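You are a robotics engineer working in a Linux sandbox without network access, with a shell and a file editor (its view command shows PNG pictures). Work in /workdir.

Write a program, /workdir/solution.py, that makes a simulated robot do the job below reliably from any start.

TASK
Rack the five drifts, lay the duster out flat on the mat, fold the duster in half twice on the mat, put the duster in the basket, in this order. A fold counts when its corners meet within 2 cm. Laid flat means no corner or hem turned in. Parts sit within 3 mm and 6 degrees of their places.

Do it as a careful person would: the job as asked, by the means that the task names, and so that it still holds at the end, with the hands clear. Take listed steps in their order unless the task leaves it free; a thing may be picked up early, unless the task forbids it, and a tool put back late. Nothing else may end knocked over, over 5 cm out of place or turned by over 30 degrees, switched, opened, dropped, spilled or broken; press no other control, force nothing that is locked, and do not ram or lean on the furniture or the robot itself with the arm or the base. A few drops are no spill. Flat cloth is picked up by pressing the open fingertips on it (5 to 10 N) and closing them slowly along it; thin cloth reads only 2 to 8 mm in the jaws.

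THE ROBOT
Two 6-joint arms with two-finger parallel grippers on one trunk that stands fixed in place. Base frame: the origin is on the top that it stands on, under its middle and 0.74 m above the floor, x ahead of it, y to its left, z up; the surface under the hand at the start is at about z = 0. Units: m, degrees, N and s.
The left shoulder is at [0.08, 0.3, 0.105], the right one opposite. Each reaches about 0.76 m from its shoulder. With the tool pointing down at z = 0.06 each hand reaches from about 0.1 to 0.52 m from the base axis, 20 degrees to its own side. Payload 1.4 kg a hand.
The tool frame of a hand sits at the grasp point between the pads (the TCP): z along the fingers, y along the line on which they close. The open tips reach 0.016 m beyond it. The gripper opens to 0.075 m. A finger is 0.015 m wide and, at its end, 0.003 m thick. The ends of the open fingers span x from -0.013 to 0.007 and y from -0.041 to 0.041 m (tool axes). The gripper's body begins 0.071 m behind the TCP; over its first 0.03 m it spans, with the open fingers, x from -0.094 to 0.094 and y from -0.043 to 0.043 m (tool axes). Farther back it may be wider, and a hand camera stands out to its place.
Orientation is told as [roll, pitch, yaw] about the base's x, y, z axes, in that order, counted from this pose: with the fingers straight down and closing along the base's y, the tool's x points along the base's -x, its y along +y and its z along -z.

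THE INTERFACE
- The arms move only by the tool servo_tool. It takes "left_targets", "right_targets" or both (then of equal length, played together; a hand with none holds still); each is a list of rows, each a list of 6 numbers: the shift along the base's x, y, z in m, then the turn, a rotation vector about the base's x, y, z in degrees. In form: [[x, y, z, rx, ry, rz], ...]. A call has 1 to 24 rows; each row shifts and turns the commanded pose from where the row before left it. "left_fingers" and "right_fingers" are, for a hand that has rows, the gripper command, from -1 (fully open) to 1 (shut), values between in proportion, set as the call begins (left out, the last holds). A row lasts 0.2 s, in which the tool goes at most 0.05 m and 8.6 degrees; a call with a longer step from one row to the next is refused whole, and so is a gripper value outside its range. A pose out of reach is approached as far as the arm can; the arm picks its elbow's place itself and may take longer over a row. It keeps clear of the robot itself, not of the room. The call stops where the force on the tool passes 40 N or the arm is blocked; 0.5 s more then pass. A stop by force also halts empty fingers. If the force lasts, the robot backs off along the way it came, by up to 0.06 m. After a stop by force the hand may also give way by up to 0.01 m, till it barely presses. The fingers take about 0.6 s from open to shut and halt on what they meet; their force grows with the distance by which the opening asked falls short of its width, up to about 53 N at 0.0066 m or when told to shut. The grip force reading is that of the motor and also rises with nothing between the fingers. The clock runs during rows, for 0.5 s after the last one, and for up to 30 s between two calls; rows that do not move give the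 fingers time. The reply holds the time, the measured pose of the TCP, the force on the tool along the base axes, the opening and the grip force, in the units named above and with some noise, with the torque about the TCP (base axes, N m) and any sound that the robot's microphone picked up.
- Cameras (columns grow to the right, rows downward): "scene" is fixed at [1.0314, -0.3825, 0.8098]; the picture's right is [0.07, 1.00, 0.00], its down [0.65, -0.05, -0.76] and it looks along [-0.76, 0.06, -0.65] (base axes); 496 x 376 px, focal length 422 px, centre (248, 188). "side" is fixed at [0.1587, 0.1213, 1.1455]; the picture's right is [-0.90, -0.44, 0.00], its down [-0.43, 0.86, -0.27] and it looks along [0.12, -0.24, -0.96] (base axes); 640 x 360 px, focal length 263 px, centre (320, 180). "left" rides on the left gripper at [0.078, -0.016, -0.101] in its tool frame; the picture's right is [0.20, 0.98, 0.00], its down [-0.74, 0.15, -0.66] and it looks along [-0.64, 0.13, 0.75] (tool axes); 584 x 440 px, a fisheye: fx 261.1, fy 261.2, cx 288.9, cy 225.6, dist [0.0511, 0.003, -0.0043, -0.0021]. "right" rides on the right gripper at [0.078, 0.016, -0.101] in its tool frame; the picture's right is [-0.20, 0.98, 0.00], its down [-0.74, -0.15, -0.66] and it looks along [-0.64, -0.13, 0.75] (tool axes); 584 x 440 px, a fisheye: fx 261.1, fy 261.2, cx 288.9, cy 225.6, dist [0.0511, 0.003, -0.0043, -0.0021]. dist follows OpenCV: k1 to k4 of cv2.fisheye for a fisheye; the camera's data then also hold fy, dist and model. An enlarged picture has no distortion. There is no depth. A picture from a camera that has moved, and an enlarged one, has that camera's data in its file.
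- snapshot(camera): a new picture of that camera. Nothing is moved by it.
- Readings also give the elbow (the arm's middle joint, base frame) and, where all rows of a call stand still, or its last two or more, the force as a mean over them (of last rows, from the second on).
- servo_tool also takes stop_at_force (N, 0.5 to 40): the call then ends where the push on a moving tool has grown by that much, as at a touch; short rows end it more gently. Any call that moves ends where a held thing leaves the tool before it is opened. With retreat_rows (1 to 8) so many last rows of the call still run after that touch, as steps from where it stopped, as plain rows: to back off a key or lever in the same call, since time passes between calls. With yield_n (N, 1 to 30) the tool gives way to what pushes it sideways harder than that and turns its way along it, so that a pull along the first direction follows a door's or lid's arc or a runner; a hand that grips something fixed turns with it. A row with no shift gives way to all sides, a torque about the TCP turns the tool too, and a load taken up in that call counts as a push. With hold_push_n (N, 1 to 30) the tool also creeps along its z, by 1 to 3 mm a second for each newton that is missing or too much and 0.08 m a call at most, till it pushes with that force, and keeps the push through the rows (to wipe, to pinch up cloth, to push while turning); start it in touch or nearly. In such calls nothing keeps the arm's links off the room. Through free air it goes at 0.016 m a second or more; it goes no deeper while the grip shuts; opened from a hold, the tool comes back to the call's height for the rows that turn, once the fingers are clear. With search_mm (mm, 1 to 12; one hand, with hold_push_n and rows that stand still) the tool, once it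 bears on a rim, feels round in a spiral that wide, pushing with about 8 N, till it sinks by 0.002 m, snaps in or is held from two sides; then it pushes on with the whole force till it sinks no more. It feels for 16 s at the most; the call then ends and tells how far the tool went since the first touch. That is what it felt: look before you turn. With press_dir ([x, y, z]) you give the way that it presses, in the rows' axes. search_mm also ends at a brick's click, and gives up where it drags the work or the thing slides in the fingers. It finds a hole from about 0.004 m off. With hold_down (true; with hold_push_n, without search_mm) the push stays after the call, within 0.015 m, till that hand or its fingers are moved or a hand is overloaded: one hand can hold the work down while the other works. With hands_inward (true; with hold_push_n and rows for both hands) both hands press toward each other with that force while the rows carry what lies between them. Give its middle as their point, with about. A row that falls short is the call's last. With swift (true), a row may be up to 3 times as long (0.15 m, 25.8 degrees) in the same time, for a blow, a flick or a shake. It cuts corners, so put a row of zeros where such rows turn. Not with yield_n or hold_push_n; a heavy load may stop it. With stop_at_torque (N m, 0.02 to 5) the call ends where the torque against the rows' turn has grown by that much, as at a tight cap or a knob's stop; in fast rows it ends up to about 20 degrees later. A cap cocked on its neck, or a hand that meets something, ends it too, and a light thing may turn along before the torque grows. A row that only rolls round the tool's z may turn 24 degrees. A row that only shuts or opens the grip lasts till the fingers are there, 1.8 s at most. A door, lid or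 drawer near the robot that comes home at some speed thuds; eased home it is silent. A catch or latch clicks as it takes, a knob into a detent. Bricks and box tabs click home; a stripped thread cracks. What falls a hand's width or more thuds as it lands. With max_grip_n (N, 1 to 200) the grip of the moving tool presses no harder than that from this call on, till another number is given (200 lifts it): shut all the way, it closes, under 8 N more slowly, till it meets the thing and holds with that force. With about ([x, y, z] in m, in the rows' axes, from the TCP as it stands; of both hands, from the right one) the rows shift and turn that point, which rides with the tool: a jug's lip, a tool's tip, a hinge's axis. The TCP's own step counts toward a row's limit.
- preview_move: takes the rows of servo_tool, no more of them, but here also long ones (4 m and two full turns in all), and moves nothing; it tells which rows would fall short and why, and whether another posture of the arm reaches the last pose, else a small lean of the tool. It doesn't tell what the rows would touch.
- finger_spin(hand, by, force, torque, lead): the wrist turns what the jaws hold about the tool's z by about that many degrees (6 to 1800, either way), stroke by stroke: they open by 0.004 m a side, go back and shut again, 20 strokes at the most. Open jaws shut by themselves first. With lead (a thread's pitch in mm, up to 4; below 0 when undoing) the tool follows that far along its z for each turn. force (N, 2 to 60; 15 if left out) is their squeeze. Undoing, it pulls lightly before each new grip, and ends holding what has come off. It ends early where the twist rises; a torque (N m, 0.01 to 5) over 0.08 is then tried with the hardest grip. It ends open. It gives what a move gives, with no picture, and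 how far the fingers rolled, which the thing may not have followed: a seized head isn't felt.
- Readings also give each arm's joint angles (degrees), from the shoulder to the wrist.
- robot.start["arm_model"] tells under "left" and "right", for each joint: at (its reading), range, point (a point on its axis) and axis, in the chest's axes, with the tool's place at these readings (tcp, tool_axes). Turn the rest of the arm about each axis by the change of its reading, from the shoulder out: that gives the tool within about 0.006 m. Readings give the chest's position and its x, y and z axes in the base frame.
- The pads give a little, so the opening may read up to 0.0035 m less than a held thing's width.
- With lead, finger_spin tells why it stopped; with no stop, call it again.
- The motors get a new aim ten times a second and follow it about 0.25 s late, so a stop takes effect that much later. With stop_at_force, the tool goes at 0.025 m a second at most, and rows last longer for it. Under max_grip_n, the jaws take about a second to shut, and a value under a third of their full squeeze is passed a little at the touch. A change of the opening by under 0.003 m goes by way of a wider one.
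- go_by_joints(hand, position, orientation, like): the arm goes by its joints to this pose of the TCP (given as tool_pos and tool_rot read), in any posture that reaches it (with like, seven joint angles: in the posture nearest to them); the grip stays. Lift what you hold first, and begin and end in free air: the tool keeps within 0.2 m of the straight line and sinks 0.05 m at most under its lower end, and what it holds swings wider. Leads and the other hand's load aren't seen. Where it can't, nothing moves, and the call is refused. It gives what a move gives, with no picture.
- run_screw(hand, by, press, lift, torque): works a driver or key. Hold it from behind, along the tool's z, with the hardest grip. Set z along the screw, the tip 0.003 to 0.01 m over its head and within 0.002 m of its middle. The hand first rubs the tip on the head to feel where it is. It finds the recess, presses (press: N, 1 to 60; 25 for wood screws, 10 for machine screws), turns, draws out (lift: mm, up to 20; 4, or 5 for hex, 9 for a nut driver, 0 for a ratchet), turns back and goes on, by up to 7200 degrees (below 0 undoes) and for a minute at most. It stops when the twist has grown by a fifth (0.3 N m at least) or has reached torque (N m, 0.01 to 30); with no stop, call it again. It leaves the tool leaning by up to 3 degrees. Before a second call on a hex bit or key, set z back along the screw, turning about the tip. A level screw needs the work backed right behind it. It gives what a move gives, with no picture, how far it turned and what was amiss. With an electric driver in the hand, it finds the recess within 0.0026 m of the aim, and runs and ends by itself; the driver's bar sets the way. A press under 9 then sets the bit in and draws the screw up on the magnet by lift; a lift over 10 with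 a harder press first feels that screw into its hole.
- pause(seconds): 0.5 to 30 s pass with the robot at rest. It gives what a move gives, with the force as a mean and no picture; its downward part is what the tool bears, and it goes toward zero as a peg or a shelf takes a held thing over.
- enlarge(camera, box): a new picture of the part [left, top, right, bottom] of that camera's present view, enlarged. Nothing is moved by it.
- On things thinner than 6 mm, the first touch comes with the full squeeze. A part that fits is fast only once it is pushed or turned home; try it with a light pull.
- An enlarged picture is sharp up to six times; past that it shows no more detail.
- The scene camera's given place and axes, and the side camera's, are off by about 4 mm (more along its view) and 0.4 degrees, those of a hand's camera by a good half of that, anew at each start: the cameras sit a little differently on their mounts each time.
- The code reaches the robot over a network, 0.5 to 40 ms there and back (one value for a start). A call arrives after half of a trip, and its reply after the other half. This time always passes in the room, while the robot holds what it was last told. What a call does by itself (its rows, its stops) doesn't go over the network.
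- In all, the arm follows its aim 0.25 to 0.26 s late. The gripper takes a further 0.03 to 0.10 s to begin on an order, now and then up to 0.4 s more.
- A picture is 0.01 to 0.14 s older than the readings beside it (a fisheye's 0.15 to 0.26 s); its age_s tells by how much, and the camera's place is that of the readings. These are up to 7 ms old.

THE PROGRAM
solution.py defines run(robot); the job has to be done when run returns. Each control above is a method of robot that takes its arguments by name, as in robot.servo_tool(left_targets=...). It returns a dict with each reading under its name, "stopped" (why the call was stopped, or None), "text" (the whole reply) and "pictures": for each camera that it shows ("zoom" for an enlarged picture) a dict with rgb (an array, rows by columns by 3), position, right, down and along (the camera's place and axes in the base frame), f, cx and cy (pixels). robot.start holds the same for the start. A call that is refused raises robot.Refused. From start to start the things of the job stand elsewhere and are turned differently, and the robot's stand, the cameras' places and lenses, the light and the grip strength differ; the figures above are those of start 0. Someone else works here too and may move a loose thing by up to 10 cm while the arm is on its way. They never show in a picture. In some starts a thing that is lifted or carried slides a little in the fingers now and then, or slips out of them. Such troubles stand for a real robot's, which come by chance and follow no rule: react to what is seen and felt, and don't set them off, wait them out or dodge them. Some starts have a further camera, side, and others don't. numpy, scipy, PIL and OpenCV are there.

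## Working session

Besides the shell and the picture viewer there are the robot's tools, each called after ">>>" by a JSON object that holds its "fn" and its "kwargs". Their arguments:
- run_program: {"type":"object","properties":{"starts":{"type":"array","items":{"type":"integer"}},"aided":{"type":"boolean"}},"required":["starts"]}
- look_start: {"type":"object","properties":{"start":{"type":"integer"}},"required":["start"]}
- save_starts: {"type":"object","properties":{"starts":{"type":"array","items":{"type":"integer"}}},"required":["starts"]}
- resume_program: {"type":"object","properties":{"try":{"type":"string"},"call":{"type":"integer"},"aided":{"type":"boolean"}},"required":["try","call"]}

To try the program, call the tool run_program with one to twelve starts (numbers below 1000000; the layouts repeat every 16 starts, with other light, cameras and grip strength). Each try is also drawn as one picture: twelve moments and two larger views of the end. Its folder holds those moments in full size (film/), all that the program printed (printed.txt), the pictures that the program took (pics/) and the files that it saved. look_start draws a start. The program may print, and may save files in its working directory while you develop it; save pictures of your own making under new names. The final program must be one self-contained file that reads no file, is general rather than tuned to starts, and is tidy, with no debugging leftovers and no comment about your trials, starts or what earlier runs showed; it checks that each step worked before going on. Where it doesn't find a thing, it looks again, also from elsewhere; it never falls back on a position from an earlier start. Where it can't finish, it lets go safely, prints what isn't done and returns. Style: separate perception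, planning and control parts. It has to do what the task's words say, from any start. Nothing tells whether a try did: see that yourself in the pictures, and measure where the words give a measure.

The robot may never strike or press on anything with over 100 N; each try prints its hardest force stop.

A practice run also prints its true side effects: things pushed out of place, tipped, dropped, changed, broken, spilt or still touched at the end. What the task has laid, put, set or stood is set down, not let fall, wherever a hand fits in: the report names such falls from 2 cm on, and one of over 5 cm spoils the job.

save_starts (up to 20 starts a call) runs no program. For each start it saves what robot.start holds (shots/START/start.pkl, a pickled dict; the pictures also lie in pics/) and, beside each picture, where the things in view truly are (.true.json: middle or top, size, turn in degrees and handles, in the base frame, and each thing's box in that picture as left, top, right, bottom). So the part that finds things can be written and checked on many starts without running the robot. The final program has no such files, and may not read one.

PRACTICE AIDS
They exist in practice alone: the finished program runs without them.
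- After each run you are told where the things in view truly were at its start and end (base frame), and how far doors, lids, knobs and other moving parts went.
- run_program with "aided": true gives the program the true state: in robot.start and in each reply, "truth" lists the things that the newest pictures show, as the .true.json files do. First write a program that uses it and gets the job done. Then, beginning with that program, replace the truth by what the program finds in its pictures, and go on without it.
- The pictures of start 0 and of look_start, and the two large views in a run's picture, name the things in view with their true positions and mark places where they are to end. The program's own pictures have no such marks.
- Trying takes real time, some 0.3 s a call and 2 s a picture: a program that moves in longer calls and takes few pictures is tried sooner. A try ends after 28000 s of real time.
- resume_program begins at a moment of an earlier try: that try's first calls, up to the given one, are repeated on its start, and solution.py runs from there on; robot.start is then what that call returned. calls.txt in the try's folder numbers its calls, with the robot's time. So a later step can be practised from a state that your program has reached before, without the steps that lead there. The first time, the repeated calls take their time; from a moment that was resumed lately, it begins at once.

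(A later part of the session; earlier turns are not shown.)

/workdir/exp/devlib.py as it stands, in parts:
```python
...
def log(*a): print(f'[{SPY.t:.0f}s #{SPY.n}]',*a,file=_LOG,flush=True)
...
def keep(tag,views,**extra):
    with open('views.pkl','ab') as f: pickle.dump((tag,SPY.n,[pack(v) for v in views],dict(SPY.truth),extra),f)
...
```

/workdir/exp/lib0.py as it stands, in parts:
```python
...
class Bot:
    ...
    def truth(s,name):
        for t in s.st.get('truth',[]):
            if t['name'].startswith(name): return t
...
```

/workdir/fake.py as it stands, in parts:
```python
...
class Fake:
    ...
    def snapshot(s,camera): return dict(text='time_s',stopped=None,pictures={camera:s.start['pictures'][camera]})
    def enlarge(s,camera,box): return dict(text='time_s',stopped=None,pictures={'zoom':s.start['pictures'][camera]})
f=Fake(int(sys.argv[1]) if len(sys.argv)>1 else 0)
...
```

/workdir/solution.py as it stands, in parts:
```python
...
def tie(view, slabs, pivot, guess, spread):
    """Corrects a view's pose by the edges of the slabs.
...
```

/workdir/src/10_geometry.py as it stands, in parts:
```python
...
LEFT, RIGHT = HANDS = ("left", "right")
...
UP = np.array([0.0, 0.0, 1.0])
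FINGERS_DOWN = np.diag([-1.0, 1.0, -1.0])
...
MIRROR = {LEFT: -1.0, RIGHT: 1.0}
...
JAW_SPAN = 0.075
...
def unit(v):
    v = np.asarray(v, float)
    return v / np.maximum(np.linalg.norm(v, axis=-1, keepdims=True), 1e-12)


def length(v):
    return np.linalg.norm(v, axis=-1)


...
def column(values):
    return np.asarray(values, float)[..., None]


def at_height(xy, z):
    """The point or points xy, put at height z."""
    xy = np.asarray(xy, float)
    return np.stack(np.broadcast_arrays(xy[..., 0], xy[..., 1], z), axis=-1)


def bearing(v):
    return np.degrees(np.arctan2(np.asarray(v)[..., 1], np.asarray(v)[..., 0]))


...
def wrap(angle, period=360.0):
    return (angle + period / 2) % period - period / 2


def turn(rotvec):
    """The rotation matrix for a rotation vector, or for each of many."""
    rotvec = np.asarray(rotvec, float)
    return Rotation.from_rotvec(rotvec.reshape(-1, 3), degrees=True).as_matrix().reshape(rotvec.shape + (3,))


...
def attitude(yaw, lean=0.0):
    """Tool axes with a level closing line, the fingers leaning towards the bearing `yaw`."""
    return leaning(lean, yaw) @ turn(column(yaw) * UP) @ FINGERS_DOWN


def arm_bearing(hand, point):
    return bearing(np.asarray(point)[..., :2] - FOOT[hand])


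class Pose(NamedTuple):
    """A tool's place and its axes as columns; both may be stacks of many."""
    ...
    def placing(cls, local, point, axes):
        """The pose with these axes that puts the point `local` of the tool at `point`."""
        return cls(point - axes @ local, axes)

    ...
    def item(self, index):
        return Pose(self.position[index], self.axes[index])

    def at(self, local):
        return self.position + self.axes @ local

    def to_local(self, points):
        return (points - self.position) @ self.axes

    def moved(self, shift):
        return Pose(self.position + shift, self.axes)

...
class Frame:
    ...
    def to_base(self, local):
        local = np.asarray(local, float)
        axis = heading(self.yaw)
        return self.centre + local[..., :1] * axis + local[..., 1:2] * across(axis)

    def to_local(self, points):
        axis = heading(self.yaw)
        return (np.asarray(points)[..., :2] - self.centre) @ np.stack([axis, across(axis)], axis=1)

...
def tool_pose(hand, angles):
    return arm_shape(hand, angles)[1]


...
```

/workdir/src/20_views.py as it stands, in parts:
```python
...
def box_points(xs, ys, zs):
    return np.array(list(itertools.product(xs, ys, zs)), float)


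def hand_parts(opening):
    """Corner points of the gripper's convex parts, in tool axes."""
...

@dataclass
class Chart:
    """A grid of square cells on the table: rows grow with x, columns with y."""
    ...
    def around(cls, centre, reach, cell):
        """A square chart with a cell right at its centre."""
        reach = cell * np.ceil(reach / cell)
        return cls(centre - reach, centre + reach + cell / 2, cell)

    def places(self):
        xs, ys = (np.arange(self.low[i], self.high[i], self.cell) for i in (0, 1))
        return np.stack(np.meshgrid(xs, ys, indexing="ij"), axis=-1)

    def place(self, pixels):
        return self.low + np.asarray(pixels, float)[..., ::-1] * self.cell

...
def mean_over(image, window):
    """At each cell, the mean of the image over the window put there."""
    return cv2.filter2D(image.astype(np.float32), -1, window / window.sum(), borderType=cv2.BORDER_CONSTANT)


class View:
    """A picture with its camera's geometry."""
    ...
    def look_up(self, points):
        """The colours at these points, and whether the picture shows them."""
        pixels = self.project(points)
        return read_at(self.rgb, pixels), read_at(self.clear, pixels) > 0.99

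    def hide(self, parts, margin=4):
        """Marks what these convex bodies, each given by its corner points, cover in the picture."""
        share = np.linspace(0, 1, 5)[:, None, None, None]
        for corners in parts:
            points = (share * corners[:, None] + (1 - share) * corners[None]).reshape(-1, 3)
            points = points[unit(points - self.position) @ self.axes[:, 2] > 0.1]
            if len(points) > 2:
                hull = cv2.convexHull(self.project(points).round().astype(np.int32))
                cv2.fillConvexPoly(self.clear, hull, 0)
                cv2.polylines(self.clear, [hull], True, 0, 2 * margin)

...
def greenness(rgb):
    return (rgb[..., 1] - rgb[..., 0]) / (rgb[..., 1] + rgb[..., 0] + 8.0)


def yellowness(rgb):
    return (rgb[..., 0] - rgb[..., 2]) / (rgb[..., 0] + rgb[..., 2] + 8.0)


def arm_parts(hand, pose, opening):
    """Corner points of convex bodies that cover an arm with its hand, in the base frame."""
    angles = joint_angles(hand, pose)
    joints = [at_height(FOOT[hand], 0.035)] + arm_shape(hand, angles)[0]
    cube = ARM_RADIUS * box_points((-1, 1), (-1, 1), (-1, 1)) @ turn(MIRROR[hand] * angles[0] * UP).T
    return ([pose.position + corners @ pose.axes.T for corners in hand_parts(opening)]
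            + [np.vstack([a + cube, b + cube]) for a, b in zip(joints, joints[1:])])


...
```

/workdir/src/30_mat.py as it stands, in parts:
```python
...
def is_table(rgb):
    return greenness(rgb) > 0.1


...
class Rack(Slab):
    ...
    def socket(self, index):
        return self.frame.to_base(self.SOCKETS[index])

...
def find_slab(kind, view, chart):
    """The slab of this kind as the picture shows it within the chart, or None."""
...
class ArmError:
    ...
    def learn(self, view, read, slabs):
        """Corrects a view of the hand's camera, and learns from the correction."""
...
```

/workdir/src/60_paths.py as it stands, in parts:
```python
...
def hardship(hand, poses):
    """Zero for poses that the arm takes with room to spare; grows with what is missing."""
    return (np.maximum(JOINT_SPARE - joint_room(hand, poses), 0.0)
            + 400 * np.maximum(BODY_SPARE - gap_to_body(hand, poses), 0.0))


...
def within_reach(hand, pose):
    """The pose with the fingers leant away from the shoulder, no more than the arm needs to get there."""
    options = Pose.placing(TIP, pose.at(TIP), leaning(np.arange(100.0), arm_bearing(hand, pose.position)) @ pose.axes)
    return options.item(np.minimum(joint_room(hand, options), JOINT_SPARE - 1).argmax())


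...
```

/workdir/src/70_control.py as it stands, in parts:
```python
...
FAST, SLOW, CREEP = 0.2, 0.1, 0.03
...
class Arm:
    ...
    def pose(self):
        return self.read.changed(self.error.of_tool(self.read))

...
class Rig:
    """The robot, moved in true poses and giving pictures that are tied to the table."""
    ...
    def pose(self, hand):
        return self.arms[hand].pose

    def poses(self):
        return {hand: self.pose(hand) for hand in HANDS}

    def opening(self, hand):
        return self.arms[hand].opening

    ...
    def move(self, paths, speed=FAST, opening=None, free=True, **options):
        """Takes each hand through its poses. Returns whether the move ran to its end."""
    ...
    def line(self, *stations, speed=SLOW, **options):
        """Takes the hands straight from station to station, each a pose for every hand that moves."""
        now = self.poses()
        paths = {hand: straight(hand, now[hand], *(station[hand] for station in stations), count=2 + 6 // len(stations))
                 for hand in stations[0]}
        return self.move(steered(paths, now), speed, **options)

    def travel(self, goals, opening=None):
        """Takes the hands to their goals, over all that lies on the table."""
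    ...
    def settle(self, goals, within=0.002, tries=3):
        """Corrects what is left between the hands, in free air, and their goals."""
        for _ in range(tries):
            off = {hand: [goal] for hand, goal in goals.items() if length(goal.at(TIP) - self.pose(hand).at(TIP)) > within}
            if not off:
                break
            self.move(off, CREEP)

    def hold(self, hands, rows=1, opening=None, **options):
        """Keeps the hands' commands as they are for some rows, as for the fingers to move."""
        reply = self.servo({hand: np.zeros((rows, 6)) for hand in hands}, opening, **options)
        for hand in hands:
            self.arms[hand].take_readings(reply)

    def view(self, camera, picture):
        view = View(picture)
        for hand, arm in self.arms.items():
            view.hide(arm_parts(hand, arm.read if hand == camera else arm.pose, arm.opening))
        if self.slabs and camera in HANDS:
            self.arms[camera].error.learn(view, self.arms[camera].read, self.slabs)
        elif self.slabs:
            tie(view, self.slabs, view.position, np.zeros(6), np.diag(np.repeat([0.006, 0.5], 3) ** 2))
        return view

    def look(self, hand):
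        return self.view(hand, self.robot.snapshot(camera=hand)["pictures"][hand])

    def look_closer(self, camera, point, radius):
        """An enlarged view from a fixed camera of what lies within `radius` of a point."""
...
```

```bash
cd /workdir; python3 - <<'E'
s=open('src/20_views.py').read()
s=s.replace('''@dataclass
class Chart''','''def camera_parts(hand):
    """Corner points of a hand's camera and of its stalk, in tool axes."""
    box = box_points((0.07, 0.108), (-0.004, 0.04), (-0.132, -0.094))
    stalk = np.vstack([box_points((-0.01,), (-0.01, 0.01), (-0.16, -0.145)), box_points((0.09,), (0.005, 0.025), (-0.14, -0.125))])
    return [corners * [1, MIRROR[hand], 1] for corners in (box, stalk)]


def points_within(corners, count=5):
    """Points on all the lines between the corners of a convex body."""
    first, second = np.triu_indices(len(corners), 1)
    return np.unique(np.linspace(corners[first], corners[second], count).reshape(-1, 3).round(4), axis=0)


@dataclass
class Chart''')
s=s.replace('''        share = np.linspace(0, 1, 5)[:, None, None, None]
        for corners in parts:
            points = (share * corners[:, None] + (1 - share) * corners[None]).reshape(-1, 3)
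''','''        for points in map(points_within, parts):
''')
s=s.replace('''def arm_parts(hand, pose, opening):''','''def arm_parts(hand, pose, opening, with_camera=True):''')
s=s.replace('''    return ([pose.position + corners @ pose.axes.T for corners in hand_parts(opening)]''','''    carried = hand_parts(opening) + (camera_parts(hand) if with_camera else [])
    return ([pose.position + corners @ pose.axes.T for corners in carried]''')
open('src/20_views.py','w').write(s)
s=open('src/70_control.py').read()
s=s.replace('''    def view(self, camera, picture):
        view = View(picture)
        for hand, arm in self.arms.items():
            view.hide(arm_parts(hand, arm.read if hand == camera else arm.pose, arm.opening))
        if self.slabs and camera in HANDS:
            self.arms[camera].error.learn(view, self.arms[camera].read, self.slabs)
        elif self.slabs:
            tie(view, self.slabs, view.position, np.zeros(6), np.diag(np.repeat([0.006, 0.5], 3) ** 2))
        return view

    def look(self, hand):
        return self.view(hand, self.robot.snapshot(camera=hand)["pictures"][hand])
''','''    def view(self, camera, picture, slabs=None):
        """The view for a new picture, tied to the given slabs or else to all."""
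        view, slabs = View(picture), slabs or self.slabs
        for hand, arm in self.arms.items():
            view.hide(arm_parts(hand, arm.read if hand == camera else arm.pose, arm.opening, hand != camera))
        if slabs and camera in HANDS:
            self.arms[camera].error.learn(view, self.arms[camera].read, slabs)
        elif slabs:
            tie(view, slabs, view.position, np.zeros(6), np.diag(np.repeat([0.006, 0.5], 3) ** 2))
        return view

    def look(self, hand, slabs=None):
        return self.view(hand, self.robot.snapshot(camera=hand)["pictures"][hand], slabs)
''')
open('src/70_control.py','w').write(s)
E
sed -i 's/v.hide(arm_parts(h,pose_of(st,h),st\[h+._grip_width.\]))/v.hide(arm_parts(h,pose_of(st,h),st[h+"_grip_width"],False))/' dev.py
cat > src/40_drifts.py <<'E'


# ======================================================================================
# Perception: the drifts
# ======================================================================================

DRIFT_LENGTH = 0.05


class Drift(NamedTuple):
    """A drift: its rank by width, its centre and the direction from there to its upper face."""
    index: int
    centre: np.ndarray
    axis: np.ndarray

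    @property
    def radius(self):
        return DRIFT_WIDTHS[self.index] / 2

    @property
    def head(self):
        return self.centre + DRIFT_LENGTH / 2 * self.axis

    @property
    def foot(self):
        return self.centre - DRIFT_LENGTH / 2 * self.axis

    def in_tool(self, pose):
        return Drift(self.index, pose.to_local(self.centre), self.axis @ pose.axes)

    def in_base(self, pose):
        return Drift(self.index, pose.at(self.centre), pose.axes @ self.axis)


def plane_axes(normal):
    """Two unit vectors, as rows, at right angles to a normal and to each other."""
    first = unit(np.cross(normal, np.eye(3)[np.abs(normal).argmin(axis=-1)]))
    return np.stack([first, np.cross(normal, first)], axis=-2)


def table_light(view):
    """How bright the table is in a picture."""
    rgb = view.rgb[::4, ::4]
    return np.percentile(np.append(rgb[is_table(rgb), 1], np.full(20, 140.0)), 70)


def is_polished(rgb, light):
    return (np.abs(greenness(rgb)) < 0.06) & (np.abs(yellowness(rgb)) < 0.13) & (rgb[..., 1] > 0.8 * light)


def centred_on_face(view, drift, search):
    """The drift moved across its axis to where the picture shows its bright upper face, or None."""
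    chart = Chart.around(np.zeros(2), search + drift.radius + 0.004, 0.0004)
    plane = plane_axes(drift.axis)
    rgb, shown = view.look_up(drift.head + chart.places() @ plane)
    evidence = np.where(shown, 2.0 * is_polished(rgb, table_light(view)) - 1, 0.0)
    out = length(Chart.around(np.zeros(2), drift.radius + 0.003, chart.cell).places()) - drift.radius
    score = (mean_over(evidence, out < -0.0005) + mean_over(evidence, np.abs(out + 0.002) < 0.0015)
             - 2 * mean_over(evidence, np.abs(out - 0.001) < 0.0015)) / 4
    _, top, _, pixel = cv2.minMaxLoc(score * (length(chart.places()) < search))
    return drift._replace(centre=drift.centre + chart.place(pixel) @ plane) if top > 0.4 else None
E
cat > src/62_drift_plans.py <<'E'


# ======================================================================================
# Planning: how to hold a drift
# ======================================================================================

PADS = np.array([-0.003, 0.0, 0.005])
GRIP_BELOW_HEAD = 0.011
WIDE_MARGIN, NARROW_MARGIN = 0.02, 0.01
WANTED_CLEARANCE = 0.012


def obstacles(drifts, rack):
    """Balls (x, y, z, radius) that stand for these drifts and the rack's tubes."""
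    balls = [[*(drift.centre + share * (DRIFT_LENGTH / 2 - 0.7 * drift.radius) * drift.axis), drift.radius]
             for drift in drifts for share in (-0.5, 0.3, 1.0)]
    tubes = [[*rack.socket(i), rack.LIP - 0.8 * bore - 0.003, bore + rack.WALL] for i, bore in enumerate(rack.BORES)]
    return np.array(balls + tubes)


def clearance(hand, poses, opening, balls):
    """The room between the hand, at each of these poses, and the balls or the table."""
    parts = hand_parts(opening)[:3] + camera_parts(hand)[:1]
    local = np.vstack([points_within(corners, count) for corners, count in zip(parts, (9, 9, 4, 3))])
    points = poses.position[:, None] + local @ np.swapaxes(poses.axes, -1, -2)
    gaps = [length(points - ball[:3]).min(axis=1) - ball[3] for ball in balls]
    return np.min(gaps + [points[..., 2].min(axis=1) + 0.008], axis=0)


def awkwardness(hand, poses, opening, balls):
    """Zero where the hand can come down to these poses with room to spare."""
    return (30 * hardship(hand, poses) + 10 * hardship(hand, poses.moved(0.04 * UP))
            + 6000 * np.maximum(WANTED_CLEARANCE - clearance(hand, poses, opening, balls), 0.0))


def sideways(hand, poses):
    """How far the jaws are turned from the way that the arm points."""
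    return np.abs(wrap(bearing(poses.axes[..., 1]) - 90 - arm_bearing(hand, poses.position)))


def grasp_for(hand, drift, balls):
    """The cost and the pose of the best grasp of an upright drift."""
    yaw, lean, _ = box_points(arm_bearing(hand, drift.centre) + np.arange(-110, 111, 10), range(0, 46, 3), (0,)).T
    options = Pose.placing(PADS, drift.head - GRIP_BELOW_HEAD * drift.axis, attitude(yaw, lean))
    cost = awkwardness(hand, options, 2 * drift.radius + WIDE_MARGIN, balls) + lean + 0.2 * sideways(hand, options)
    return cost.min(), options.item(cost.argmin())


def standing_pose(hand, held, foot, balls):
    """The best pose that stands a drift, given in tool axes, upright with its foot at this point."""
    upright = Rotation.align_vectors([UP], [FINGERS_DOWN @ held.axis])[0].as_matrix() @ FINGERS_DOWN
    options = Pose.placing(held.foot, foot, turn(column(np.arange(0, 360, 5)) * UP) @ upright)
    cost = awkwardness(hand, options, 2 * held.radius + NARROW_MARGIN, balls) + 0.2 * sideways(hand, options)
    return options.item(cost.argmin())
E
cat > exp/d1.py <<'E'
NAMES=['red','purple','blue','green','orange']
def true_drift(i):
    t=SPY.truth[NAMES[i]+' bearing drift']; return Drift(i,np.array(t['centre']),UP),t['tilt']
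A_POSE=[-12,-25,105,78,95,-105]; B_POSE=[-100,-25,105,78,85,105]
def zoomtip(rig): return rig.view(RIGHT,rig.robot.enlarge(camera=RIGHT,box=[199,135,379,271])['pictures']['zoom']) if 0 else View(rig.robot.enlarge(camera=RIGHT,box=[199,135,379,271])['pictures']['zoom'])
def main(robot):
    rig=Rig(robot); h=RIGHT
    rig.travel({h:tool_pose(h,B_POSE)},opening=JAW_SPAN)
    v=rig.look_closer('scene',np.array([0.24,-0.36,0]),0.33)
    mat=find_slab(Mat,v,Chart(np.array([-0.15,-0.85]),np.array([0.6,0.45]),0.005)); rig.slabs.append(mat); tie(v,[mat],v.position,np.zeros(6),np.diag(np.repeat([0.006,0.5],3)**2))
    rack=find_slab(Rack,v,Chart(np.array([0.0,-0.95]),np.array([0.5,-0.3]),0.003)); rig.slabs.append(rack); log(mat.frame,rack.frame,mat.frame.to_local(rack.frame.centre))
    m0=np.array(SPY.truth['mat']['top'][:2]); mine=lambda d:d._replace(centre=at_height(mat.frame.to_base(d.centre[:2]-m0),d.centre[2]))
    zone=at_height(rack.frame.centre+[0.07,-0.02],0.02); ex=dict(mat=mat.frame.__dict__,rack=rack.frame.__dict__)
    def survey():
        rig.travel({h:tool_pose(h,B_POSE)},opening=JAW_SPAN); vs=[rig.look_closer('scene',zone,0.2),rig.look(h)]
        rig.travel({h:tool_pose(h,A_POSE)}); vs+=[rig.look_closer('scene',zone,0.2),rig.look(h)]; keep('survey',vs,**ex)
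    survey(); todo=set(range(5))
    while todo:
        D=[mine(true_drift(i)[0]) for i in range(5)]; balls={i:obstacles(D[:i]+D[i+1:],rack) for i in todo}
        G={i:grasp_for(h,D[i],balls[i]) for i in todo}; i=min(G,key=lambda i:G[i][0]); todo.remove(i); d=D[i]; g=G[i][1]; w=2*d.radius
        if true_drift(i)[1]>20: continue
        rig.travel({h:within_reach(h,g.moved(0.045*UP))},opening=w+0.035); v=rig.look(h); d=mine(true_drift(i)[0]); f=centred_on_face(v,d,0.02); keep('hover',[v],i=i,**ex)
        log('HOVER',i,'cost',round(G[i][0]),'moved',(1000*(d.centre-D[i].centre)).round(),'err',f and (1000*(f.centre-d.centre)).round(1)); f=f or d
        if length(f.centre-D[i].centre)>0.012:
            g=grasp_for(h,f,balls[i])[1]; rig.travel({h:within_reach(h,g.moved(0.045*UP))}); rig.look(h)
        else: g=g.moved(f.centre-D[i].centre)
        near=within_reach(h,g.moved(0.028*UP)); rig.line({h:near},opening=w+WIDE_MARGIN); rig.settle({h:near},0.003,2)
        rig.line({h:g},speed=0.06); v=rig.look(h); pre=f.in_tool(rig.pose(h)).head
        rig.hold([h],1,opening=0); v=rig.look(h); f2=centred_on_face(v,f,0.012); keep('grasp',[v,zoomtip(rig)],i=i,pose=tuple(rig.pose(h)),**ex)
        held=(f2 or f).in_tool(rig.pose(h)); log('  GRASP w',round(1000*(rig.opening(h)-w),1),SPY.last[h+'_grasp_force'],'pre',(1000*pre).round(1),'head',f2 and (1000*held.head).round(1),'axis',held.axis,'tilt',true_drift(i)[1])
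        ax=unit(held.axis*[1,0,1]); held=Drift(i,held.head-0.025*ax,ax)
        seat=standing_pose(h,held,at_height(rack.socket(i),rack.top),balls[i])
        rig.travel({h:seat.moved(0.036*UP)})
        if rig.opening(h)<w-0.005:
            rig.hold([h],10); keep('lost',[rig.look_closer('scene',zone,0.2),rig.look(h)],**ex); log('  LOST',SPY.truth[NAMES[i]+' bearing drift']); continue
        for k,z in enumerate((0.028,0.023)):
            v=rig.look(h,[rack]); P=rig.pose(h); f3=centred_on_face(v,held.in_base(P),0.015); t=mine(true_drift(i)[0])
            if k==0: keep('over',[v,zoomtip(rig)],i=i,pose=tuple(P),**ex)
            log('  OVER slide',f3 and (1000*(f3.in_tool(P).centre-held.centre)).round(1),'true-est',(1000*(t.centre-held.in_base(P).centre)).round(1),'foot',(1000*(held.in_base(P).foot-at_height(rack.socket(i),0))).round(1),'tilt',true_drift(i)[1])
            rig.move({h:[seat.moved(z*UP)]},CREEP)
        rig.settle({h:seat.moved(0.023*UP)},0.0015,2); log('  SET',(1000*(held.in_base(rig.pose(h)).foot-at_height(rack.socket(i),0))).round(1))
        rig.line({h:seat},speed=CREEP,free=False); ft=held.in_base(rig.pose(h)).foot; log('  DOWN',(1000*(ft-at_height(rack.socket(i),0))).round(1),SPY.last[h+'_wrist_force'])
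        if ft[2]>0.013:
            rig.hold([h],5,hold_push_n=10,search_mm=5,press_dir=[0,0,-1]); ft=held.in_base(rig.pose(h)).foot; log('  SEARCH',(1000*(ft-at_height(rack.socket(i),0))).round(1))
        rig.hold([h],1,opening=w+NARROW_MARGIN); rig.line({h:rig.pose(h).moved(0.05*UP)},free=False); rack.filled[i]=True
        v=rig.look(h); keep('done',[v],i=i,**ex); t,tl=true_drift(i); log('  DONE',(1000*(mine(t).centre-at_height(rack.socket(i),0))).round(1),tl,t.centre)
    survey()
E
./mk d1 && time python3 fake.py 0 && head -30 /tmp/fk/log.txt; python3 - <<E
from dev import *
for a in ([-12,-25,105,78,95,-105],[-100,-25,105,78,85,105],[-47,-40,112,79,74,105]):
    p=tool_pose(RIGHT,a); c=p.at(np.array([.078,.016,-.101])); d=p.axes@[-.64,-.13,.75]; print(p.position,c,d,c-d*c[2]/d[2],hardship(RIGHT,p))
E
```

```text
real 5 cpu 5
calls 48 time 99.80000000000003
[7s #3] Frame(centre=array([ 0.228, -0.293]), yaw=np.float64(-0.5678167939795004)) Frame(centre=array([ 0.219, -0.63 ]), yaw=np.float64(-0.5862218827971086)) [-0.006 -0.337]
[21s #12] HOVER 0 cost 3 moved [0. 0. 0.] err [ 4.4 -0.8  0. ]
[27s #20]   GRASP w -14.0 50 pre [ -5.6  -3.9 -17.8] head None axis [-0.041  0.021 -0.999] tilt 0
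[32s #24]   LOST {'name': 'red bearing drift', 'centre': [0.374, -0.584, 0.025], 'size': [0.016, 0.016, 0.05], 'yaw': 97.0, 'tilt': 0, 'foot_top_z': [0.0, 0.05], 'box': [141, 255, 151, 273]}
[34s #26] HOVER 4 cost 6 moved [0. 0. 0.] err [-2.  -1.6  0. ]
[40s #34]   GRASP w -28.0 50 pre [ -7.6  -7.8 -20. ] head None axis [-0.084  0.019 -0.996] tilt 0
[45s #38]   LOST {'name': 'orange bearing drift', 'centre': [0.333, -0.641, 0.025], 'size': [0.03, 0.03, 0.05], 'yaw': 67.0, 'tilt': 0, 'foot_top_z': [0.0, 0.05], 'box': [116, 241, 132, 263]}
[47s #40] HOVER 1 cost 18 moved [0. 0. 0.] err [-2.4 -2.   0. ]
[54s #48]   GRASP w -17.0 50 pre [-14.1  -8.6 -23.8] head None axis [-0.285  0.023 -0.958] tilt 0
[59s #52]   LOST {'name': 'purple bearing drift', 'centre': [0.332, -0.723, 0.025], 'size': [0.019, 0.019, 0.05], 'yaw': -88.0, 'tilt': 0, 'foot_top_z': [0.0, 0.05], 'box': [84, 244, 97, 263]}
[61s #54] HOVER 2 cost 18 moved [0. 0. 0.] err [ 4.  -3.2  0. ]
[67s #62]   GRASP w -20.0 50 pre [-11.   -8.9 -18.8] head None axis [-0.294  0.02  -0.956] tilt 0
[72s #66]   LOST {'name': 'blue bearing drift', 'centre': [0.398, -0.682, 0.025], 'size': [0.022, 0.022, 0.05], 'yaw': 71.0, 'tilt': 0, 'foot_top_z': [0.0, 0.05], 'box': [94, 264, 109, 285]}
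[75s #68] HOVER 3 cost 24 moved [0. 0. 0.] err None
[81s #76]   GRASP w -24.0 50 pre [-20.8   1.9 -26.9] head None axis [-0.373 -0.003 -0.928] tilt 0
[86s #80]   LOST {'name': 'green bearing drift', 'centre': [0.266, -0.802, 0.025], 'size': [0.026, 0.026, 0.05], 'yaw': 97.0, 'tilt': 0, 'foot_top_z': [0.0, 0.05], 'box': [56, 225, 72, 246]}
[ 0.2813 -0.4051  0.2314] [ 0.2315 -0.4665  0.3329] [ 0.3797  0.5163 -0.7604] [ 0.3977 -0.2404  0.    ] 0.0
[ 0.0746 -0.5445  0.2314] [ 0.137  -0.5485  0.3438] [-0.5141  0.0612 -0.8491] [-0.0712 -0.5237 -0.    ] 0.0
[ 0.2478 -0.3743  0.2513] [ 0.2602 -0.328   0.3707] [-0.1418 -0.3687 -0.9127] [ 0.2026 -0.4778  0.    ] 0.0
real	0m5.803s
user	0m5.346s
sys	0m0.263s
```

```bash
cd /workdir; python3 - <<E
from dev import *
for a in ([-25,-25,105,78,85,105],[-30,-15,95,78,100,95],[-30,-10,90,78,105,90],[-100,-25,105,78,95,-105],[-95,-5,85,78,75,-95],[-90,0,80,78,75,-95]):
    p=tool_pose(RIGHT,a); c=p.at(np.array([.078,.016,-.101])); d=p.axes@[-.64,-.13,.75]; print(p.position,c,d,c-d*c[2]/d[2],hardship(RIGHT,p))
E
```

```text
[ 0.3    -0.3492  0.2314] [ 0.3199 -0.2899  0.3438] [-0.1922 -0.4808 -0.8491] [ 0.2421 -0.4846 -0.    ] 0.0
[ 0.3079 -0.4266  0.2356] [ 0.3446 -0.3408  0.3241] [-0.3179 -0.679  -0.6534] [ 0.1869 -0.6775  0.    ] 0.0
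[ 0.3171 -0.4491  0.2386] [ 0.3556 -0.3541  0.3163] [-0.3293 -0.7479 -0.5668] [ 0.1719 -0.7715  0.    ] 0.0
[-0.0373 -0.5248  0.2314] [-0.1004 -0.4772  0.3329] [ 0.5293 -0.3614 -0.7604] [ 0.1313 -0.6354  0.    ] 0.0
[ 0.0325 -0.6224  0.2431] [-0.0664 -0.5763  0.3111] [ 0.7936 -0.3473 -0.4884] [ 0.4392 -0.7975  0.    ] 0.0
[ 0.0607 -0.6466  0.2441] [-0.0418 -0.6092  0.3121] [ 0.8209 -0.2768 -0.4884] [ 0.4828 -0.7862  0.    ] 0.0
```

```bash
cd /workdir; sed -i 's/^A_POSE=.*/A_POSE=[-25,-15,100,79,98,75]; B_POSE=[-90,0,88,79,82,-112]/' exp/d1.py; python3 - <<E
from dev import *
for a in ([-25,-15,100,79,98,75],[-90,0,88,79,82,-112]):
    p=tool_pose(RIGHT,a); c=p.at(np.array([.078,.016,-.101])); d=p.axes@[-.64,-.13,.75]; print(p.position,c,d,c-d*c[2]/d[2],hardship(RIGHT,p))
E
sed -i 's/82,-112/82,-110/' exp/d1.py; ./mk d1
```

```text
[ 0.2919 -0.3872  0.2029] [ 0.3047 -0.2909  0.2871] [-0.1191 -0.7718 -0.6157] [ 0.2492 -0.6508  0.    ] 0.0
[ 0.0427 -0.6338  0.2032] [-0.0489 -0.6278  0.2933] [ 0.7402 -0.0308 -0.6634] [ 0.2783 -0.6414  0.    ] 1.0000000000000142
```

>>> {"fn": "run_program", "kwargs": {"starts": [32,33,34,35,36,37,38,40,41,45], "aided": true}}

```text
start 32: the program ran to its end; ended at 150 s after 119 calls; force stops 0; side effects: none; picture: runs/017_start32/film.png
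truly, at the start (base frame, m): red bearing drift middle [0.374, -0.584, 0.025], turned 97.0 degrees; purple bearing drift middle [0.332, -0.723, 0.025], turned -88.0 degrees; blue bearing drift middle [0.398, -0.682, 0.025], turned 71.0 degrees; green bearing drift middle [0.266, -0.802, 0.025], turned 97.0 degrees; orange bearing drift middle [0.333, -0.641, 0.025], turned 67.0 degrees; duster middle [0.264, -0.317, 0.024], its own corners [[0.204, -0.342, 0.004], [0.159, -0.279, 0.004], [0.282, -0.331, 0.051], [0.293, -0.395, 0.004]], 20% lying open; mat top [0.22, -0.3, 0.003], turned 90.0 degrees; cloth basket top [0.241, 0.1, 0.004], turned 77.0 degrees; clipboard middle [-0.105, -0.72, 0.009], turned 176.0 degrees; basket middle [0.241, 0.1, 0.02], turned 77.0 degrees
truly, at the end (base frame, m): red bearing drift middle [0.227, -0.683, 0.033], turned 115.0 degrees; purple bearing drift middle [0.213, -0.618, 0.033], turned -163.0 degrees; blue bearing drift middle [0.25, -0.547, 0.017], turned -28.0 degrees; green bearing drift middle [0.175, -0.663, 0.033], turned 91.0 degrees; orange bearing drift middle [0.175, -0.607, 0.033], turned 49.0 degrees; duster middle [0.264, -0.317, 0.024], its own corners [[0.204, -0.342, 0.004], [0.159, -0.279, 0.004], [0.282, -0.331, 0.051], [0.293, -0.395, 0.004]], 20% lying open; mat top [0.22, -0.3, 0.003], turned 90.0 degrees; cloth basket top [0.241, 0.1, 0.004], turned 77.0 degrees; basket middle [0.241, 0.1, 0.02], turned 77.0 degrees
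real 157 cpu 7

start 33: the program ran to its end; ended at 167 s after 122 calls; force stops 0; side effects: none; picture: runs/017_start33/film.png
truly, at the start (base frame, m): red bearing drift middle [0.152, -0.767, 0.025], turned -18.0 degrees; purple bearing drift middle [0.293, -0.684, 0.025], turned -36.0 degrees; blue bearing drift middle [0.386, -0.652, 0.025], turned -118.0 degrees; green bearing drift middle [0.416, -0.795, 0.025], turned 64.0 degrees; orange bearing drift middle [0.275, -0.807, 0.025], turned 154.0 degrees; duster middle [0.312, -0.309, 0.023], its own corners [[0.254, -0.363, 0.004], [0.213, -0.281, 0.007], [0.404, -0.32, 0.004], [0.34, -0.403, 0.004]], 23% lying open; mat top [0.22, -0.3, 0.003], turned 90.0 degrees; cloth basket top [0.254, 0.107, 0.004], turned 85.0 degrees; basket middle [0.254, 0.107, 0.02], turned 85.0 degrees
truly, at the end (base frame, m): red bearing drift middle [0.227, -0.683, 0.033], turned -3.0 degrees; purple bearing drift middle [0.227, -0.635, 0.033], turned -42.0 degrees; blue bearing drift middle [0.227, -0.587, 0.033], turned -130.0 degrees; green bearing drift middle [0.196, -0.789, 0.013], turned -2.0 degrees; orange bearing drift middle [0.175, -0.607, 0.033], turned 153.0 degrees; duster middle [0.312, -0.309, 0.023], its own corners [[0.254, -0.363, 0.004], [0.213, -0.281, 0.007], [0.404, -0.32, 0.004], [0.34, -0.403, 0.004]], 23% lying open; mat top [0.22, -0.3, 0.003], turned 90.0 degrees; cloth basket top [0.254, 0.107, 0.004], turned 85.0 degrees; basket middle [0.254, 0.107, 0.02], turned 85.0 degrees
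real 149 cpu 6

start 34: the program ran to its end; ended at 204 s after 128 calls; force stops 0; side effects: none; picture: runs/017_start34/film.png
truly, at the start (base frame, m): red bearing drift middle [0.355, -0.641, 0.025], turned 169.0 degrees; purple bearing drift middle [0.279, -0.804, 0.025], turned -100.0 degrees; blue bearing drift middle [0.417, -0.64, 0.025], turned -56.0 degrees; green bearing drift middle [0.401, -0.736, 0.025], turned -115.0 degrees; orange bearing drift middle [0.352, -0.593, 0.025], turned -52.0 degrees; duster middle [0.257, -0.333, 0.027], its own corners [[0.227, -0.379, 0.005], [0.162, -0.323, 0.005], [0.284, -0.336, 0.065], [0.33, -0.383, 0.004]], 20% lying open; mat top [0.22, -0.3, 0.003], turned 90.0 degrees; cloth basket top [0.294, 0.088, 0.004], turned 102.0 degrees; basket middle [0.294, 0.088, 0.02], turned 102.0 degrees; clipboard middle [-0.105, -0.72, 0.009], turned 176.0 degrees
truly, at the end (base frame, m): red bearing drift middle [0.227, -0.683, 0.033], turned 153.0 degrees; purple bearing drift middle [0.238, -0.661, 0.033], turned -100.0 degrees; blue bearing drift middle [0.243, -0.523, 0.014], turned 130.0 degrees; green bearing drift middle [0.232, -0.78, 0.013], turned 9.0 degrees; orange bearing drift middle [0.175, -0.607, 0.033], turned -88.0 degrees; duster middle [0.257, -0.333, 0.027], its own corners [[0.227, -0.379, 0.005], [0.162, -0.323, 0.005], [0.284, -0.336, 0.065], [0.33, -0.383, 0.004]], 20% lying open; mat top [0.22, -0.3, 0.003], turned 90.0 degrees; cloth basket top [0.294, 0.088, 0.004], turned 102.0 degrees; basket middle [0.294, 0.088, 0.02], turned 102.0 degrees
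real 192 cpu 7

start 35: the program ran to its end; ended at 165 s after 120 calls; force stops 0; side effects: none; picture: runs/017_start35/film.png
truly, at the start (base frame, m): red bearing drift middle [0.142, -0.749, 0.025], turned 68.0 degrees; purple bearing drift middle [0.263, -0.545, 0.025], turned 133.0 degrees; blue bearing drift middle [0.328, -0.695, 0.025], turned 106.0 degrees; green bearing drift middle [0.339, -0.584, 0.025], turned 28.0 degrees; orange bearing drift middle [0.39, -0.81, 0.025], turned 121.0 degrees; duster middle [0.247, -0.269, 0.029], its own corners [[0.202, -0.308, 0.004], [0.167, -0.231, 0.004], [0.257, -0.293, 0.075], [0.284, -0.364, 0.004]], 19% lying open; mat top [0.22, -0.3, 0.003], turned 90.0 degrees; cloth basket top [0.209, 0.075, 0.004], turned 82.0 degrees; basket middle [0.209, 0.075, 0.02], turned 82.0 degrees
truly, at the end (base frame, m): red bearing drift middle [0.227, -0.683, 0.033], turned 79.0 degrees; purple bearing drift middle [0.227, -0.635, 0.033], turned 123.0 degrees; blue bearing drift middle [0.223, -0.584, 0.044], turned 113.0 degrees; green bearing drift middle [0.168, -0.659, 0.043], turned 16.0 degrees; orange bearing drift middle [0.204, -0.652, 0.032], turned -13.0 degrees; duster middle [0.247, -0.269, 0.029], its own corners [[0.202, -0.308, 0.004], [0.167, -0.231, 0.004], [0.257, -0.293, 0.075], [0.284, -0.364, 0.004]], 19% lying open; mat top [0.22, -0.3, 0.003], turned 90.0 degrees; cloth basket top [0.209, 0.075, 0.004], turned 82.0 degrees; basket middle [0.209, 0.075, 0.02], turned 82.0 degrees
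real 155 cpu 7

start 36: the program ran to its end; ended at 112 s after 111 calls; force stops 0; side effects: none; picture: runs/017_start36/film.png
truly, at the start (base frame, m): red bearing drift middle [0.337, -0.773, 0.025], turned 100.0 degrees; purple bearing drift middle [0.346, -0.63, 0.025], turned 178.0 degrees; blue bearing drift middle [0.218, -0.753, 0.025], turned -60.0 degrees; green bearing drift middle [0.292, -0.538, 0.025], turned 98.0 degrees; orange bearing drift middle [0.405, -0.636, 0.025], turned 157.0 degrees; duster middle [0.253, -0.253, 0.022], its own corners [[0.199, -0.311, 0.004], [0.143, -0.248, 0.004], [0.315, -0.22, 0.004], [0.318, -0.32, 0.008]], 25% lying open; mat top [0.22, -0.3, 0.003], turned 90.0 degrees; cloth basket top [0.266, 0.083, 0.004], turned 102.0 degrees; clipboard middle [-0.105, -0.72, 0.009], turned 176.0 degrees; basket middle [0.266, 0.083, 0.02], turned 102.0 degrees
truly, at the end (base frame, m): red bearing drift middle [0.375, -0.784, 0.008], turned 91.0 degrees; purple bearing drift middle [0.227, -0.635, 0.033], turned 144.0 degrees; blue bearing drift middle [0.227, -0.587, 0.033], turned -48.0 degrees; green bearing drift middle [0.175, -0.663, 0.033], turned 69.0 degrees; orange bearing drift middle [0.175, -0.607, 0.033], turned 130.0 degrees; duster middle [0.253, -0.253, 0.022], its own corners [[0.199, -0.311, 0.004], [0.143, -0.248, 0.004], [0.315, -0.22, 0.004], [0.318, -0.32, 0.008]], 25% lying open; mat top [0.22, -0.3, 0.003], turned 90.0 degrees; cloth basket top [0.266, 0.083, 0.004], turned 102.0 degrees; basket middle [0.266, 0.083, 0.02], turned 102.0 degrees
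real 119 cpu 6

start 37: the program ran to its end; ended at 144 s after 117 calls; force stops 0; side effects: none; picture: runs/017_start37/film.png
truly, at the start (base frame, m): red bearing drift middle [0.303, -0.796, 0.025], turned 114.0 degrees; purple bearing drift middle [0.31, -0.596, 0.025], turned 24.0 degrees; blue bearing drift middle [0.359, -0.728, 0.025], turned 174.0 degrees; green bearing drift middle [0.236, -0.771, 0.025], turned -70.0 degrees; orange bearing drift middle [0.414, -0.582, 0.025], turned -89.0 degrees; duster middle [0.223, -0.235, 0.024], its own corners [[0.18, -0.305, 0.004], [0.126, -0.223, 0.006], [0.292, -0.244, 0.032], [0.317, -0.277, 0.02]], 20% lying open; mat top [0.22, -0.3, 0.003], turned 90.0 degrees; cloth basket top [0.271, 0.073, 0.004], turned 88.0 degrees; basket middle [0.271, 0.073, 0.02], turned 88.0 degrees
truly, at the end (base frame, m): red bearing drift middle [0.227, -0.683, 0.033], turned 113.0 degrees; purple bearing drift middle [0.227, -0.635, 0.033], turned 10.0 degrees; blue bearing drift middle [0.227, -0.587, 0.033], turned 171.0 degrees; green bearing drift middle [0.175, -0.663, 0.033], turned -74.0 degrees; orange bearing drift middle [0.175, -0.607, 0.033], turned -121.0 degrees; duster middle [0.223, -0.235, 0.024], its own corners [[0.18, -0.305, 0.004], [0.126, -0.223, 0.006], [0.292, -0.244, 0.032], [0.317, -0.277, 0.02]], 20% lying open; mat top [0.22, -0.3, 0.003], turned 90.0 degrees; cloth basket top [0.271, 0.073, 0.004], turned 88.0 degrees; basket middle [0.271, 0.073, 0.02], turned 88.0 degrees
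real 138 cpu 7

start 38: the program ran to its end; ended at 165 s after 118 calls; force stops 0; side effects: none; picture: runs/017_start38/film.png
truly, at the start (base frame, m): red bearing drift middle [0.347, -0.655, 0.025], turned -113.0 degrees; purple bearing drift middle [0.392, -0.455, 0.025], turned -76.0 degrees; blue bearing drift middle [0.327, -0.498, 0.025], turned 173.0 degrees; green bearing drift middle [0.408, -0.546, 0.025], turned 87.0 degrees; orange bearing drift middle [0.295, -0.696, 0.025], turned -63.0 degrees; duster middle [0.183, -0.155, 0.027], its own corners [[0.144, -0.205, 0.004], [0.087, -0.149, 0.005], [0.217, -0.168, 0.067], [0.267, -0.205, 0.004]], 19% lying open; mat top [0.22, -0.2, 0.003], turned 90.0 degrees; cloth basket top [0.261, 0.221, 0.004], turned 83.0 degrees; basket middle [0.261, 0.221, 0.02], turned 83.0 degrees; clipboard middle [-0.105, -0.62, 0.009], turned 176.0 degrees
truly, at the end (base frame, m): red bearing drift middle [0.227, -0.583, 0.033], turned -130.0 degrees; purple bearing drift middle [0.227, -0.535, 0.033], turned -109.0 degrees; blue bearing drift middle [0.213, -0.508, 0.032], turned 116.0 degrees; green bearing drift middle [0.175, -0.572, 0.043], turned 40.0 degrees; orange bearing drift middle [0.175, -0.507, 0.033], turned -23.0 degrees; duster middle [0.183, -0.155, 0.027], its own corners [[0.144, -0.205, 0.004], [0.087, -0.149, 0.005], [0.217, -0.168, 0.067], [0.267, -0.205, 0.004]], 19% lying open; mat top [0.22, -0.2, 0.003], turned 90.0 degrees; cloth basket top [0.261, 0.221, 0.004], turned 83.0 degrees; basket middle [0.261, 0.221, 0.02], turned 83.0 degrees
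real 164 cpu 7

start 40: the program ran to its end; ended at 184 s after 123 calls; force stops 1, the hardest at 42 N; side effects: none; picture: runs/017_start40/film.png
truly, at the start (base frame, m): red bearing drift middle [0.335, -0.569, 0.025], turned -78.0 degrees; purple bearing drift middle [0.354, -0.695, 0.025], turned -18.0 degrees; blue bearing drift middle [0.277, -0.449, 0.028], turned -157.0 degrees; green bearing drift middle [0.41, -0.701, 0.025], turned 49.0 degrees; orange bearing drift middle [0.33, -0.614, 0.025], turned -172.0 degrees; duster middle [0.234, -0.252, 0.028], its own corners [[0.201, -0.309, 0.004], [0.139, -0.246, 0.004], [0.286, -0.221, 0.004], [0.314, -0.307, 0.004]], 20% lying open; mat top [0.22, -0.3, 0.003], turned 90.0 degrees; cloth basket top [0.259, 0.119, 0.004], turned 99.0 degrees; basket middle [0.259, 0.119, 0.02], turned 99.0 degrees; clipboard middle [-0.105, -0.72, 0.009], turned 176.0 degrees
truly, at the end (base frame, m): red bearing drift middle [0.243, -0.699, 0.028], turned 154.0 degrees; purple bearing drift middle [0.203, -0.597, 0.017], turned -165.0 degrees; blue bearing drift middle [0.227, -0.587, 0.033], turned -176.0 degrees; green bearing drift middle [0.175, -0.663, 0.033], turned 25.0 degrees; orange bearing drift middle [0.175, -0.607, 0.033], turned 168.0 degrees; duster middle [0.234, -0.252, 0.028], its own corners [[0.201, -0.309, 0.004], [0.139, -0.246, 0.004], [0.286, -0.221, 0.004], [0.314, -0.307, 0.004]], 20% lying open; mat top [0.22, -0.3, 0.003], turned 90.0 degrees; cloth basket top [0.259, 0.119, 0.004], turned 99.0 degrees; basket middle [0.259, 0.119, 0.02], turned 99.0 degrees
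real 180 cpu 7

start 41: the program ran to its end; ended at 113 s after 114 calls; force stops 0; side effects: none; picture: runs/017_start41/film.png
truly, at the start (base frame, m): red bearing drift middle [0.321, -0.608, 0.025], turned 85.0 degrees; purple bearing drift middle [0.447, -0.515, 0.025], turned -67.0 degrees; blue bearing drift middle [0.366, -0.578, 0.025], turned 33.0 degrees; green bearing drift middle [0.379, -0.647, 0.025], turned 105.0 degrees; orange bearing drift middle [0.342, -0.735, 0.025], turned 169.0 degrees; duster middle [0.233, -0.328, 0.027], its own corners [[0.194, -0.378, 0.004], [0.131, -0.325, 0.004], [0.254, -0.334, 0.063], [0.293, -0.399, 0.008]], 20% lying open; mat top [0.22, -0.3, 0.003], turned 90.0 degrees; cloth basket top [0.21, 0.082, 0.004], turned 98.0 degrees; clipboard middle [-0.105, -0.72, 0.009], turned 176.0 degrees; basket middle [0.21, 0.082, 0.02], turned 98.0 degrees
truly, at the end (base frame, m): red bearing drift middle [0.227, -0.683, 0.033], turned 140.0 degrees; purple bearing drift middle [0.227, -0.635, 0.033], turned -103.0 degrees; blue bearing drift middle [0.227, -0.587, 0.033], turned 15.0 degrees; green bearing drift middle [0.175, -0.663, 0.033], turned 78.0 degrees; orange bearing drift middle [0.175, -0.607, 0.033], turned 156.0 degrees; duster middle [0.233, -0.328, 0.027], its own corners [[0.194, -0.378, 0.004], [0.131, -0.325, 0.004], [0.254, -0.334, 0.063], [0.293, -0.399, 0.008]], 20% lying open; mat top [0.22, -0.3, 0.003], turned 90.0 degrees; cloth basket top [0.21, 0.082, 0.004], turned 98.0 degrees; basket middle [0.21, 0.082, 0.02], turned 98.0 degrees
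real 121 cpu 6

start 45: the program ran to its end; ended at 146 s after 113 calls; force stops 0; side effects: none; picture: runs/017_start45/film.png
truly, at the start (base frame, m): red bearing drift middle [0.354, -0.624, 0.025], turned 160.0 degrees; purple bearing drift middle [0.26, -0.84, 0.025], turned 168.0 degrees; blue bearing drift middle [0.406, -0.551, 0.025], turned -128.0 degrees; green bearing drift middle [0.391, -0.76, 0.025], turned 11.0 degrees; orange bearing drift middle [0.344, -0.836, 0.025], turned -136.0 degrees; duster middle [0.3, -0.301, 0.023], its own corners [[0.257, -0.351, 0.004], [0.2, -0.288, 0.007], [0.382, -0.311, 0.004], [0.365, -0.356, 0.006]], 21% lying open; mat top [0.22, -0.3, 0.003], turned 90.0 degrees; cloth basket top [0.285, 0.118, 0.004], turned 52.0 degrees; basket middle [0.285, 0.118, 0.02], turned 52.0 degrees
truly, at the end (base frame, m): red bearing drift middle [0.227, -0.683, 0.033], turned 146.0 degrees; purple bearing drift middle [0.227, -0.635, 0.033], turned -165.0 degrees; blue bearing drift middle [0.227, -0.587, 0.033], turned -152.0 degrees; green bearing drift middle [0.185, -0.695, 0.033], turned -10.0 degrees; orange bearing drift middle [0.203, -0.65, 0.033], turned -152.0 degrees; duster middle [0.3, -0.301, 0.023], its own corners [[0.257, -0.351, 0.004], [0.2, -0.288, 0.007], [0.382, -0.311, 0.004], [0.365, -0.356, 0.006]], 21% lying open; mat top [0.22, -0.3, 0.003], turned 90.0 degrees; cloth basket top [0.285, 0.118, 0.004], turned 52.0 degrees; basket middle [0.285, 0.118, 0.02], turned 52.0 degrees
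real 145 cpu 7
```

```bash
cd /workdir; cut -c1-170 runs/017_start32/log.txt | sed 's/  */ /g' | head -50; grep -h "txt:\|STOP" runs/017_*/log.txt | sed 's/^[^]]*]//; s/[0-9.-]\+/N/g' | sort | uniq -c | sort -rn | head -12
```

```text
[2s #2] Frame(centre=array([ 0.218, -0.305]), yaw=np.float64(-0.15596355150938385)) Frame(centre=array([ 0.211, -0.646]), yaw=np.float64(-0.09451985370513967)) [-0.006 -0
[11s #10] HOVER 0 cost 3 moved [0. 0. 0.] err [ 0. -4.4 0. ]
[17s #17] GRASP w -0.9 53.0 pre [ -7.3 -0.9 -10.2] head None axis [-0.038 -0.003 -0.999] tilt 0
[20s #20] OVER slide None true-est [1. 7.5 0.2] foot [-4.6 0.9 37.8] tilt 1
[21s #22] OVER slide None true-est [ 0.5 7.3 -0.1] foot [-0.1 -1.3 36.1] tilt 0
[25s #25] SET [ 0.2 0.6 29.3]
[26s #26] DOWN [-0.6 -0.3 8.6] [2.0, -3.2, 3.1]
[29s #29] DONE [ 1.2 6.1 33. ] 0 [ 0.227 -0.683 0.033]
[32s #31] HOVER 4 cost 6 moved [0. 0. 0.] err [-2. -4.8 0. ]
[39s #39] GRASP w -0.6 52.2 pre [-3.8 -0.7 -8.6] head [-4. 0.6 -8.9] axis [-0.102 0.003 -0.995] tilt 0
[42s #42] OVER slide None true-est [ 0.9 3.1 -0.8] foot [-1.8 4.6 38.8] tilt 1
[44s #44] OVER slide [-0.4 -0.1 0. ] true-est [ 1.4 4.5 -0.3] foot [-1.2 0.9 32.3] tilt 0
[47s #47] SET [ 0.7 0.7 29.8]
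[49s #48] DOWN [-0.5 1.4 8.9] [1.4, -0.8, 5.8]
[51s #51] DONE [ 1.2 6.2 33. ] 0 [ 0.175 -0.607 0.033]
[54s #53] HOVER 1 cost 18 moved [0. 0. 0.] err [-2.4 -4.4 0. ]
[58s #59] GRASP w -0.7 52.8 pre [ -8.6 -3. -10.8] head None axis [-0.304 -0. -0.953] tilt 0
[61s #62] OVER slide None true-est [ 6.2 -0.1 -2.2] foot [-6.4 9.1 38.2] tilt 1
[62s #64] OVER slide None true-est [ 4.6 2.8 -1.6] foot [-1.6 -1.6 31.6] tilt 0
[64s #66] SET [ 0.2 0.6 29.5]
[66s #67] DOWN [ 0.3 -0.3 26.2] [-2.6, 1.9, 17.6]
[83s #68] txt: the right tool went since the first touch: [-0.0011, 0.0, -0.0007]
[83s #68] SEARCH [ 0.3 -1.4 27.1]
[85s #71] DONE [-12.7 23.2 33. ] 109 [ 0.213 -0.618 0.033]
[88s #73] HOVER 2 cost 21 moved [0. 0. 0.] err [-2.4 -4.4 0. ]
[94s #81] GRASP w -0.8 53.1 pre [-5.9 -0.4 -6.5] head None axis [-0.366 0. -0.931] tilt 0
[97s #84] OVER slide None true-est [ 0.9 -0.4 -0. ] foot [-5.2 7.1 39. ] tilt 1
[99s #86] OVER slide None true-est [-0.2 1.7 1.1] foot [ 1.4 -2.7 31.9] tilt 0
[102s #89] SET [ 0.7 0.6 29.4]
[104s #90] DOWN [-1.2 0.4 24.9] [0.4, 3.7, 16.8]
[121s #91] txt: the right tool went since the first touch: [-0.0003, -0.0016, 0.0001]
[121s #91] SEARCH [-2.3 -1.8 25.9]
[123s #94] DONE [24.4 46.1 17. ] 99 [ 0.25 -0.547 0.017]
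[126s #96] HOVER 3 cost 27 moved [0. 0. 0.] err [-2.8 -4.8 0. ]
[130s #102] GRASP w -0.8 53.3 pre [-8.9 -0.7 -5.9] head [-12.7 -1.7 -5.7] axis [-0.449 0.001 -0.894] tilt 1
[133s #105] OVER slide [-0.9 0.6 0.4] true-est [2.3 5.3 1.9] foot [-5.3 9. 35.1] tilt 2
[134s #107] OVER slide [ 0.7 0.2 -0.3] true-est [1.4 6. 0.3] foot [-3.3 -0.8 33.7] tilt 0
[136s #109] SET [-0.6 0.1 29.8]
[138s #110] DOWN [0.3 0.1 7.1] [-0.9, 0.7, 5.1]
[141s #113] DONE [ 1.2 6.2 33. ] 0 [ 0.175 -0.663 0.033]
     24    txt: the right tool went since the first touch: [N, N, N]
      6    STOPPED: stopped in row N (right hand): it sank and bears again, or is held from two sides; the commanded pose is now the measured one
      2    txt: right hand out of reach, approached as far as the arm can: row N (row N: the arm can't take that pose from this posture; short by N m and N degrees)
      2    STOPPED: stopped in row N (right hand): the held thing left the tool; the commanded pose is now the measured one
      1    STOPPED: stopped in row N (right hand): the force on the tool passed its limit at N N (the readings are from after the stop); the commanded pose is now the measured one
```

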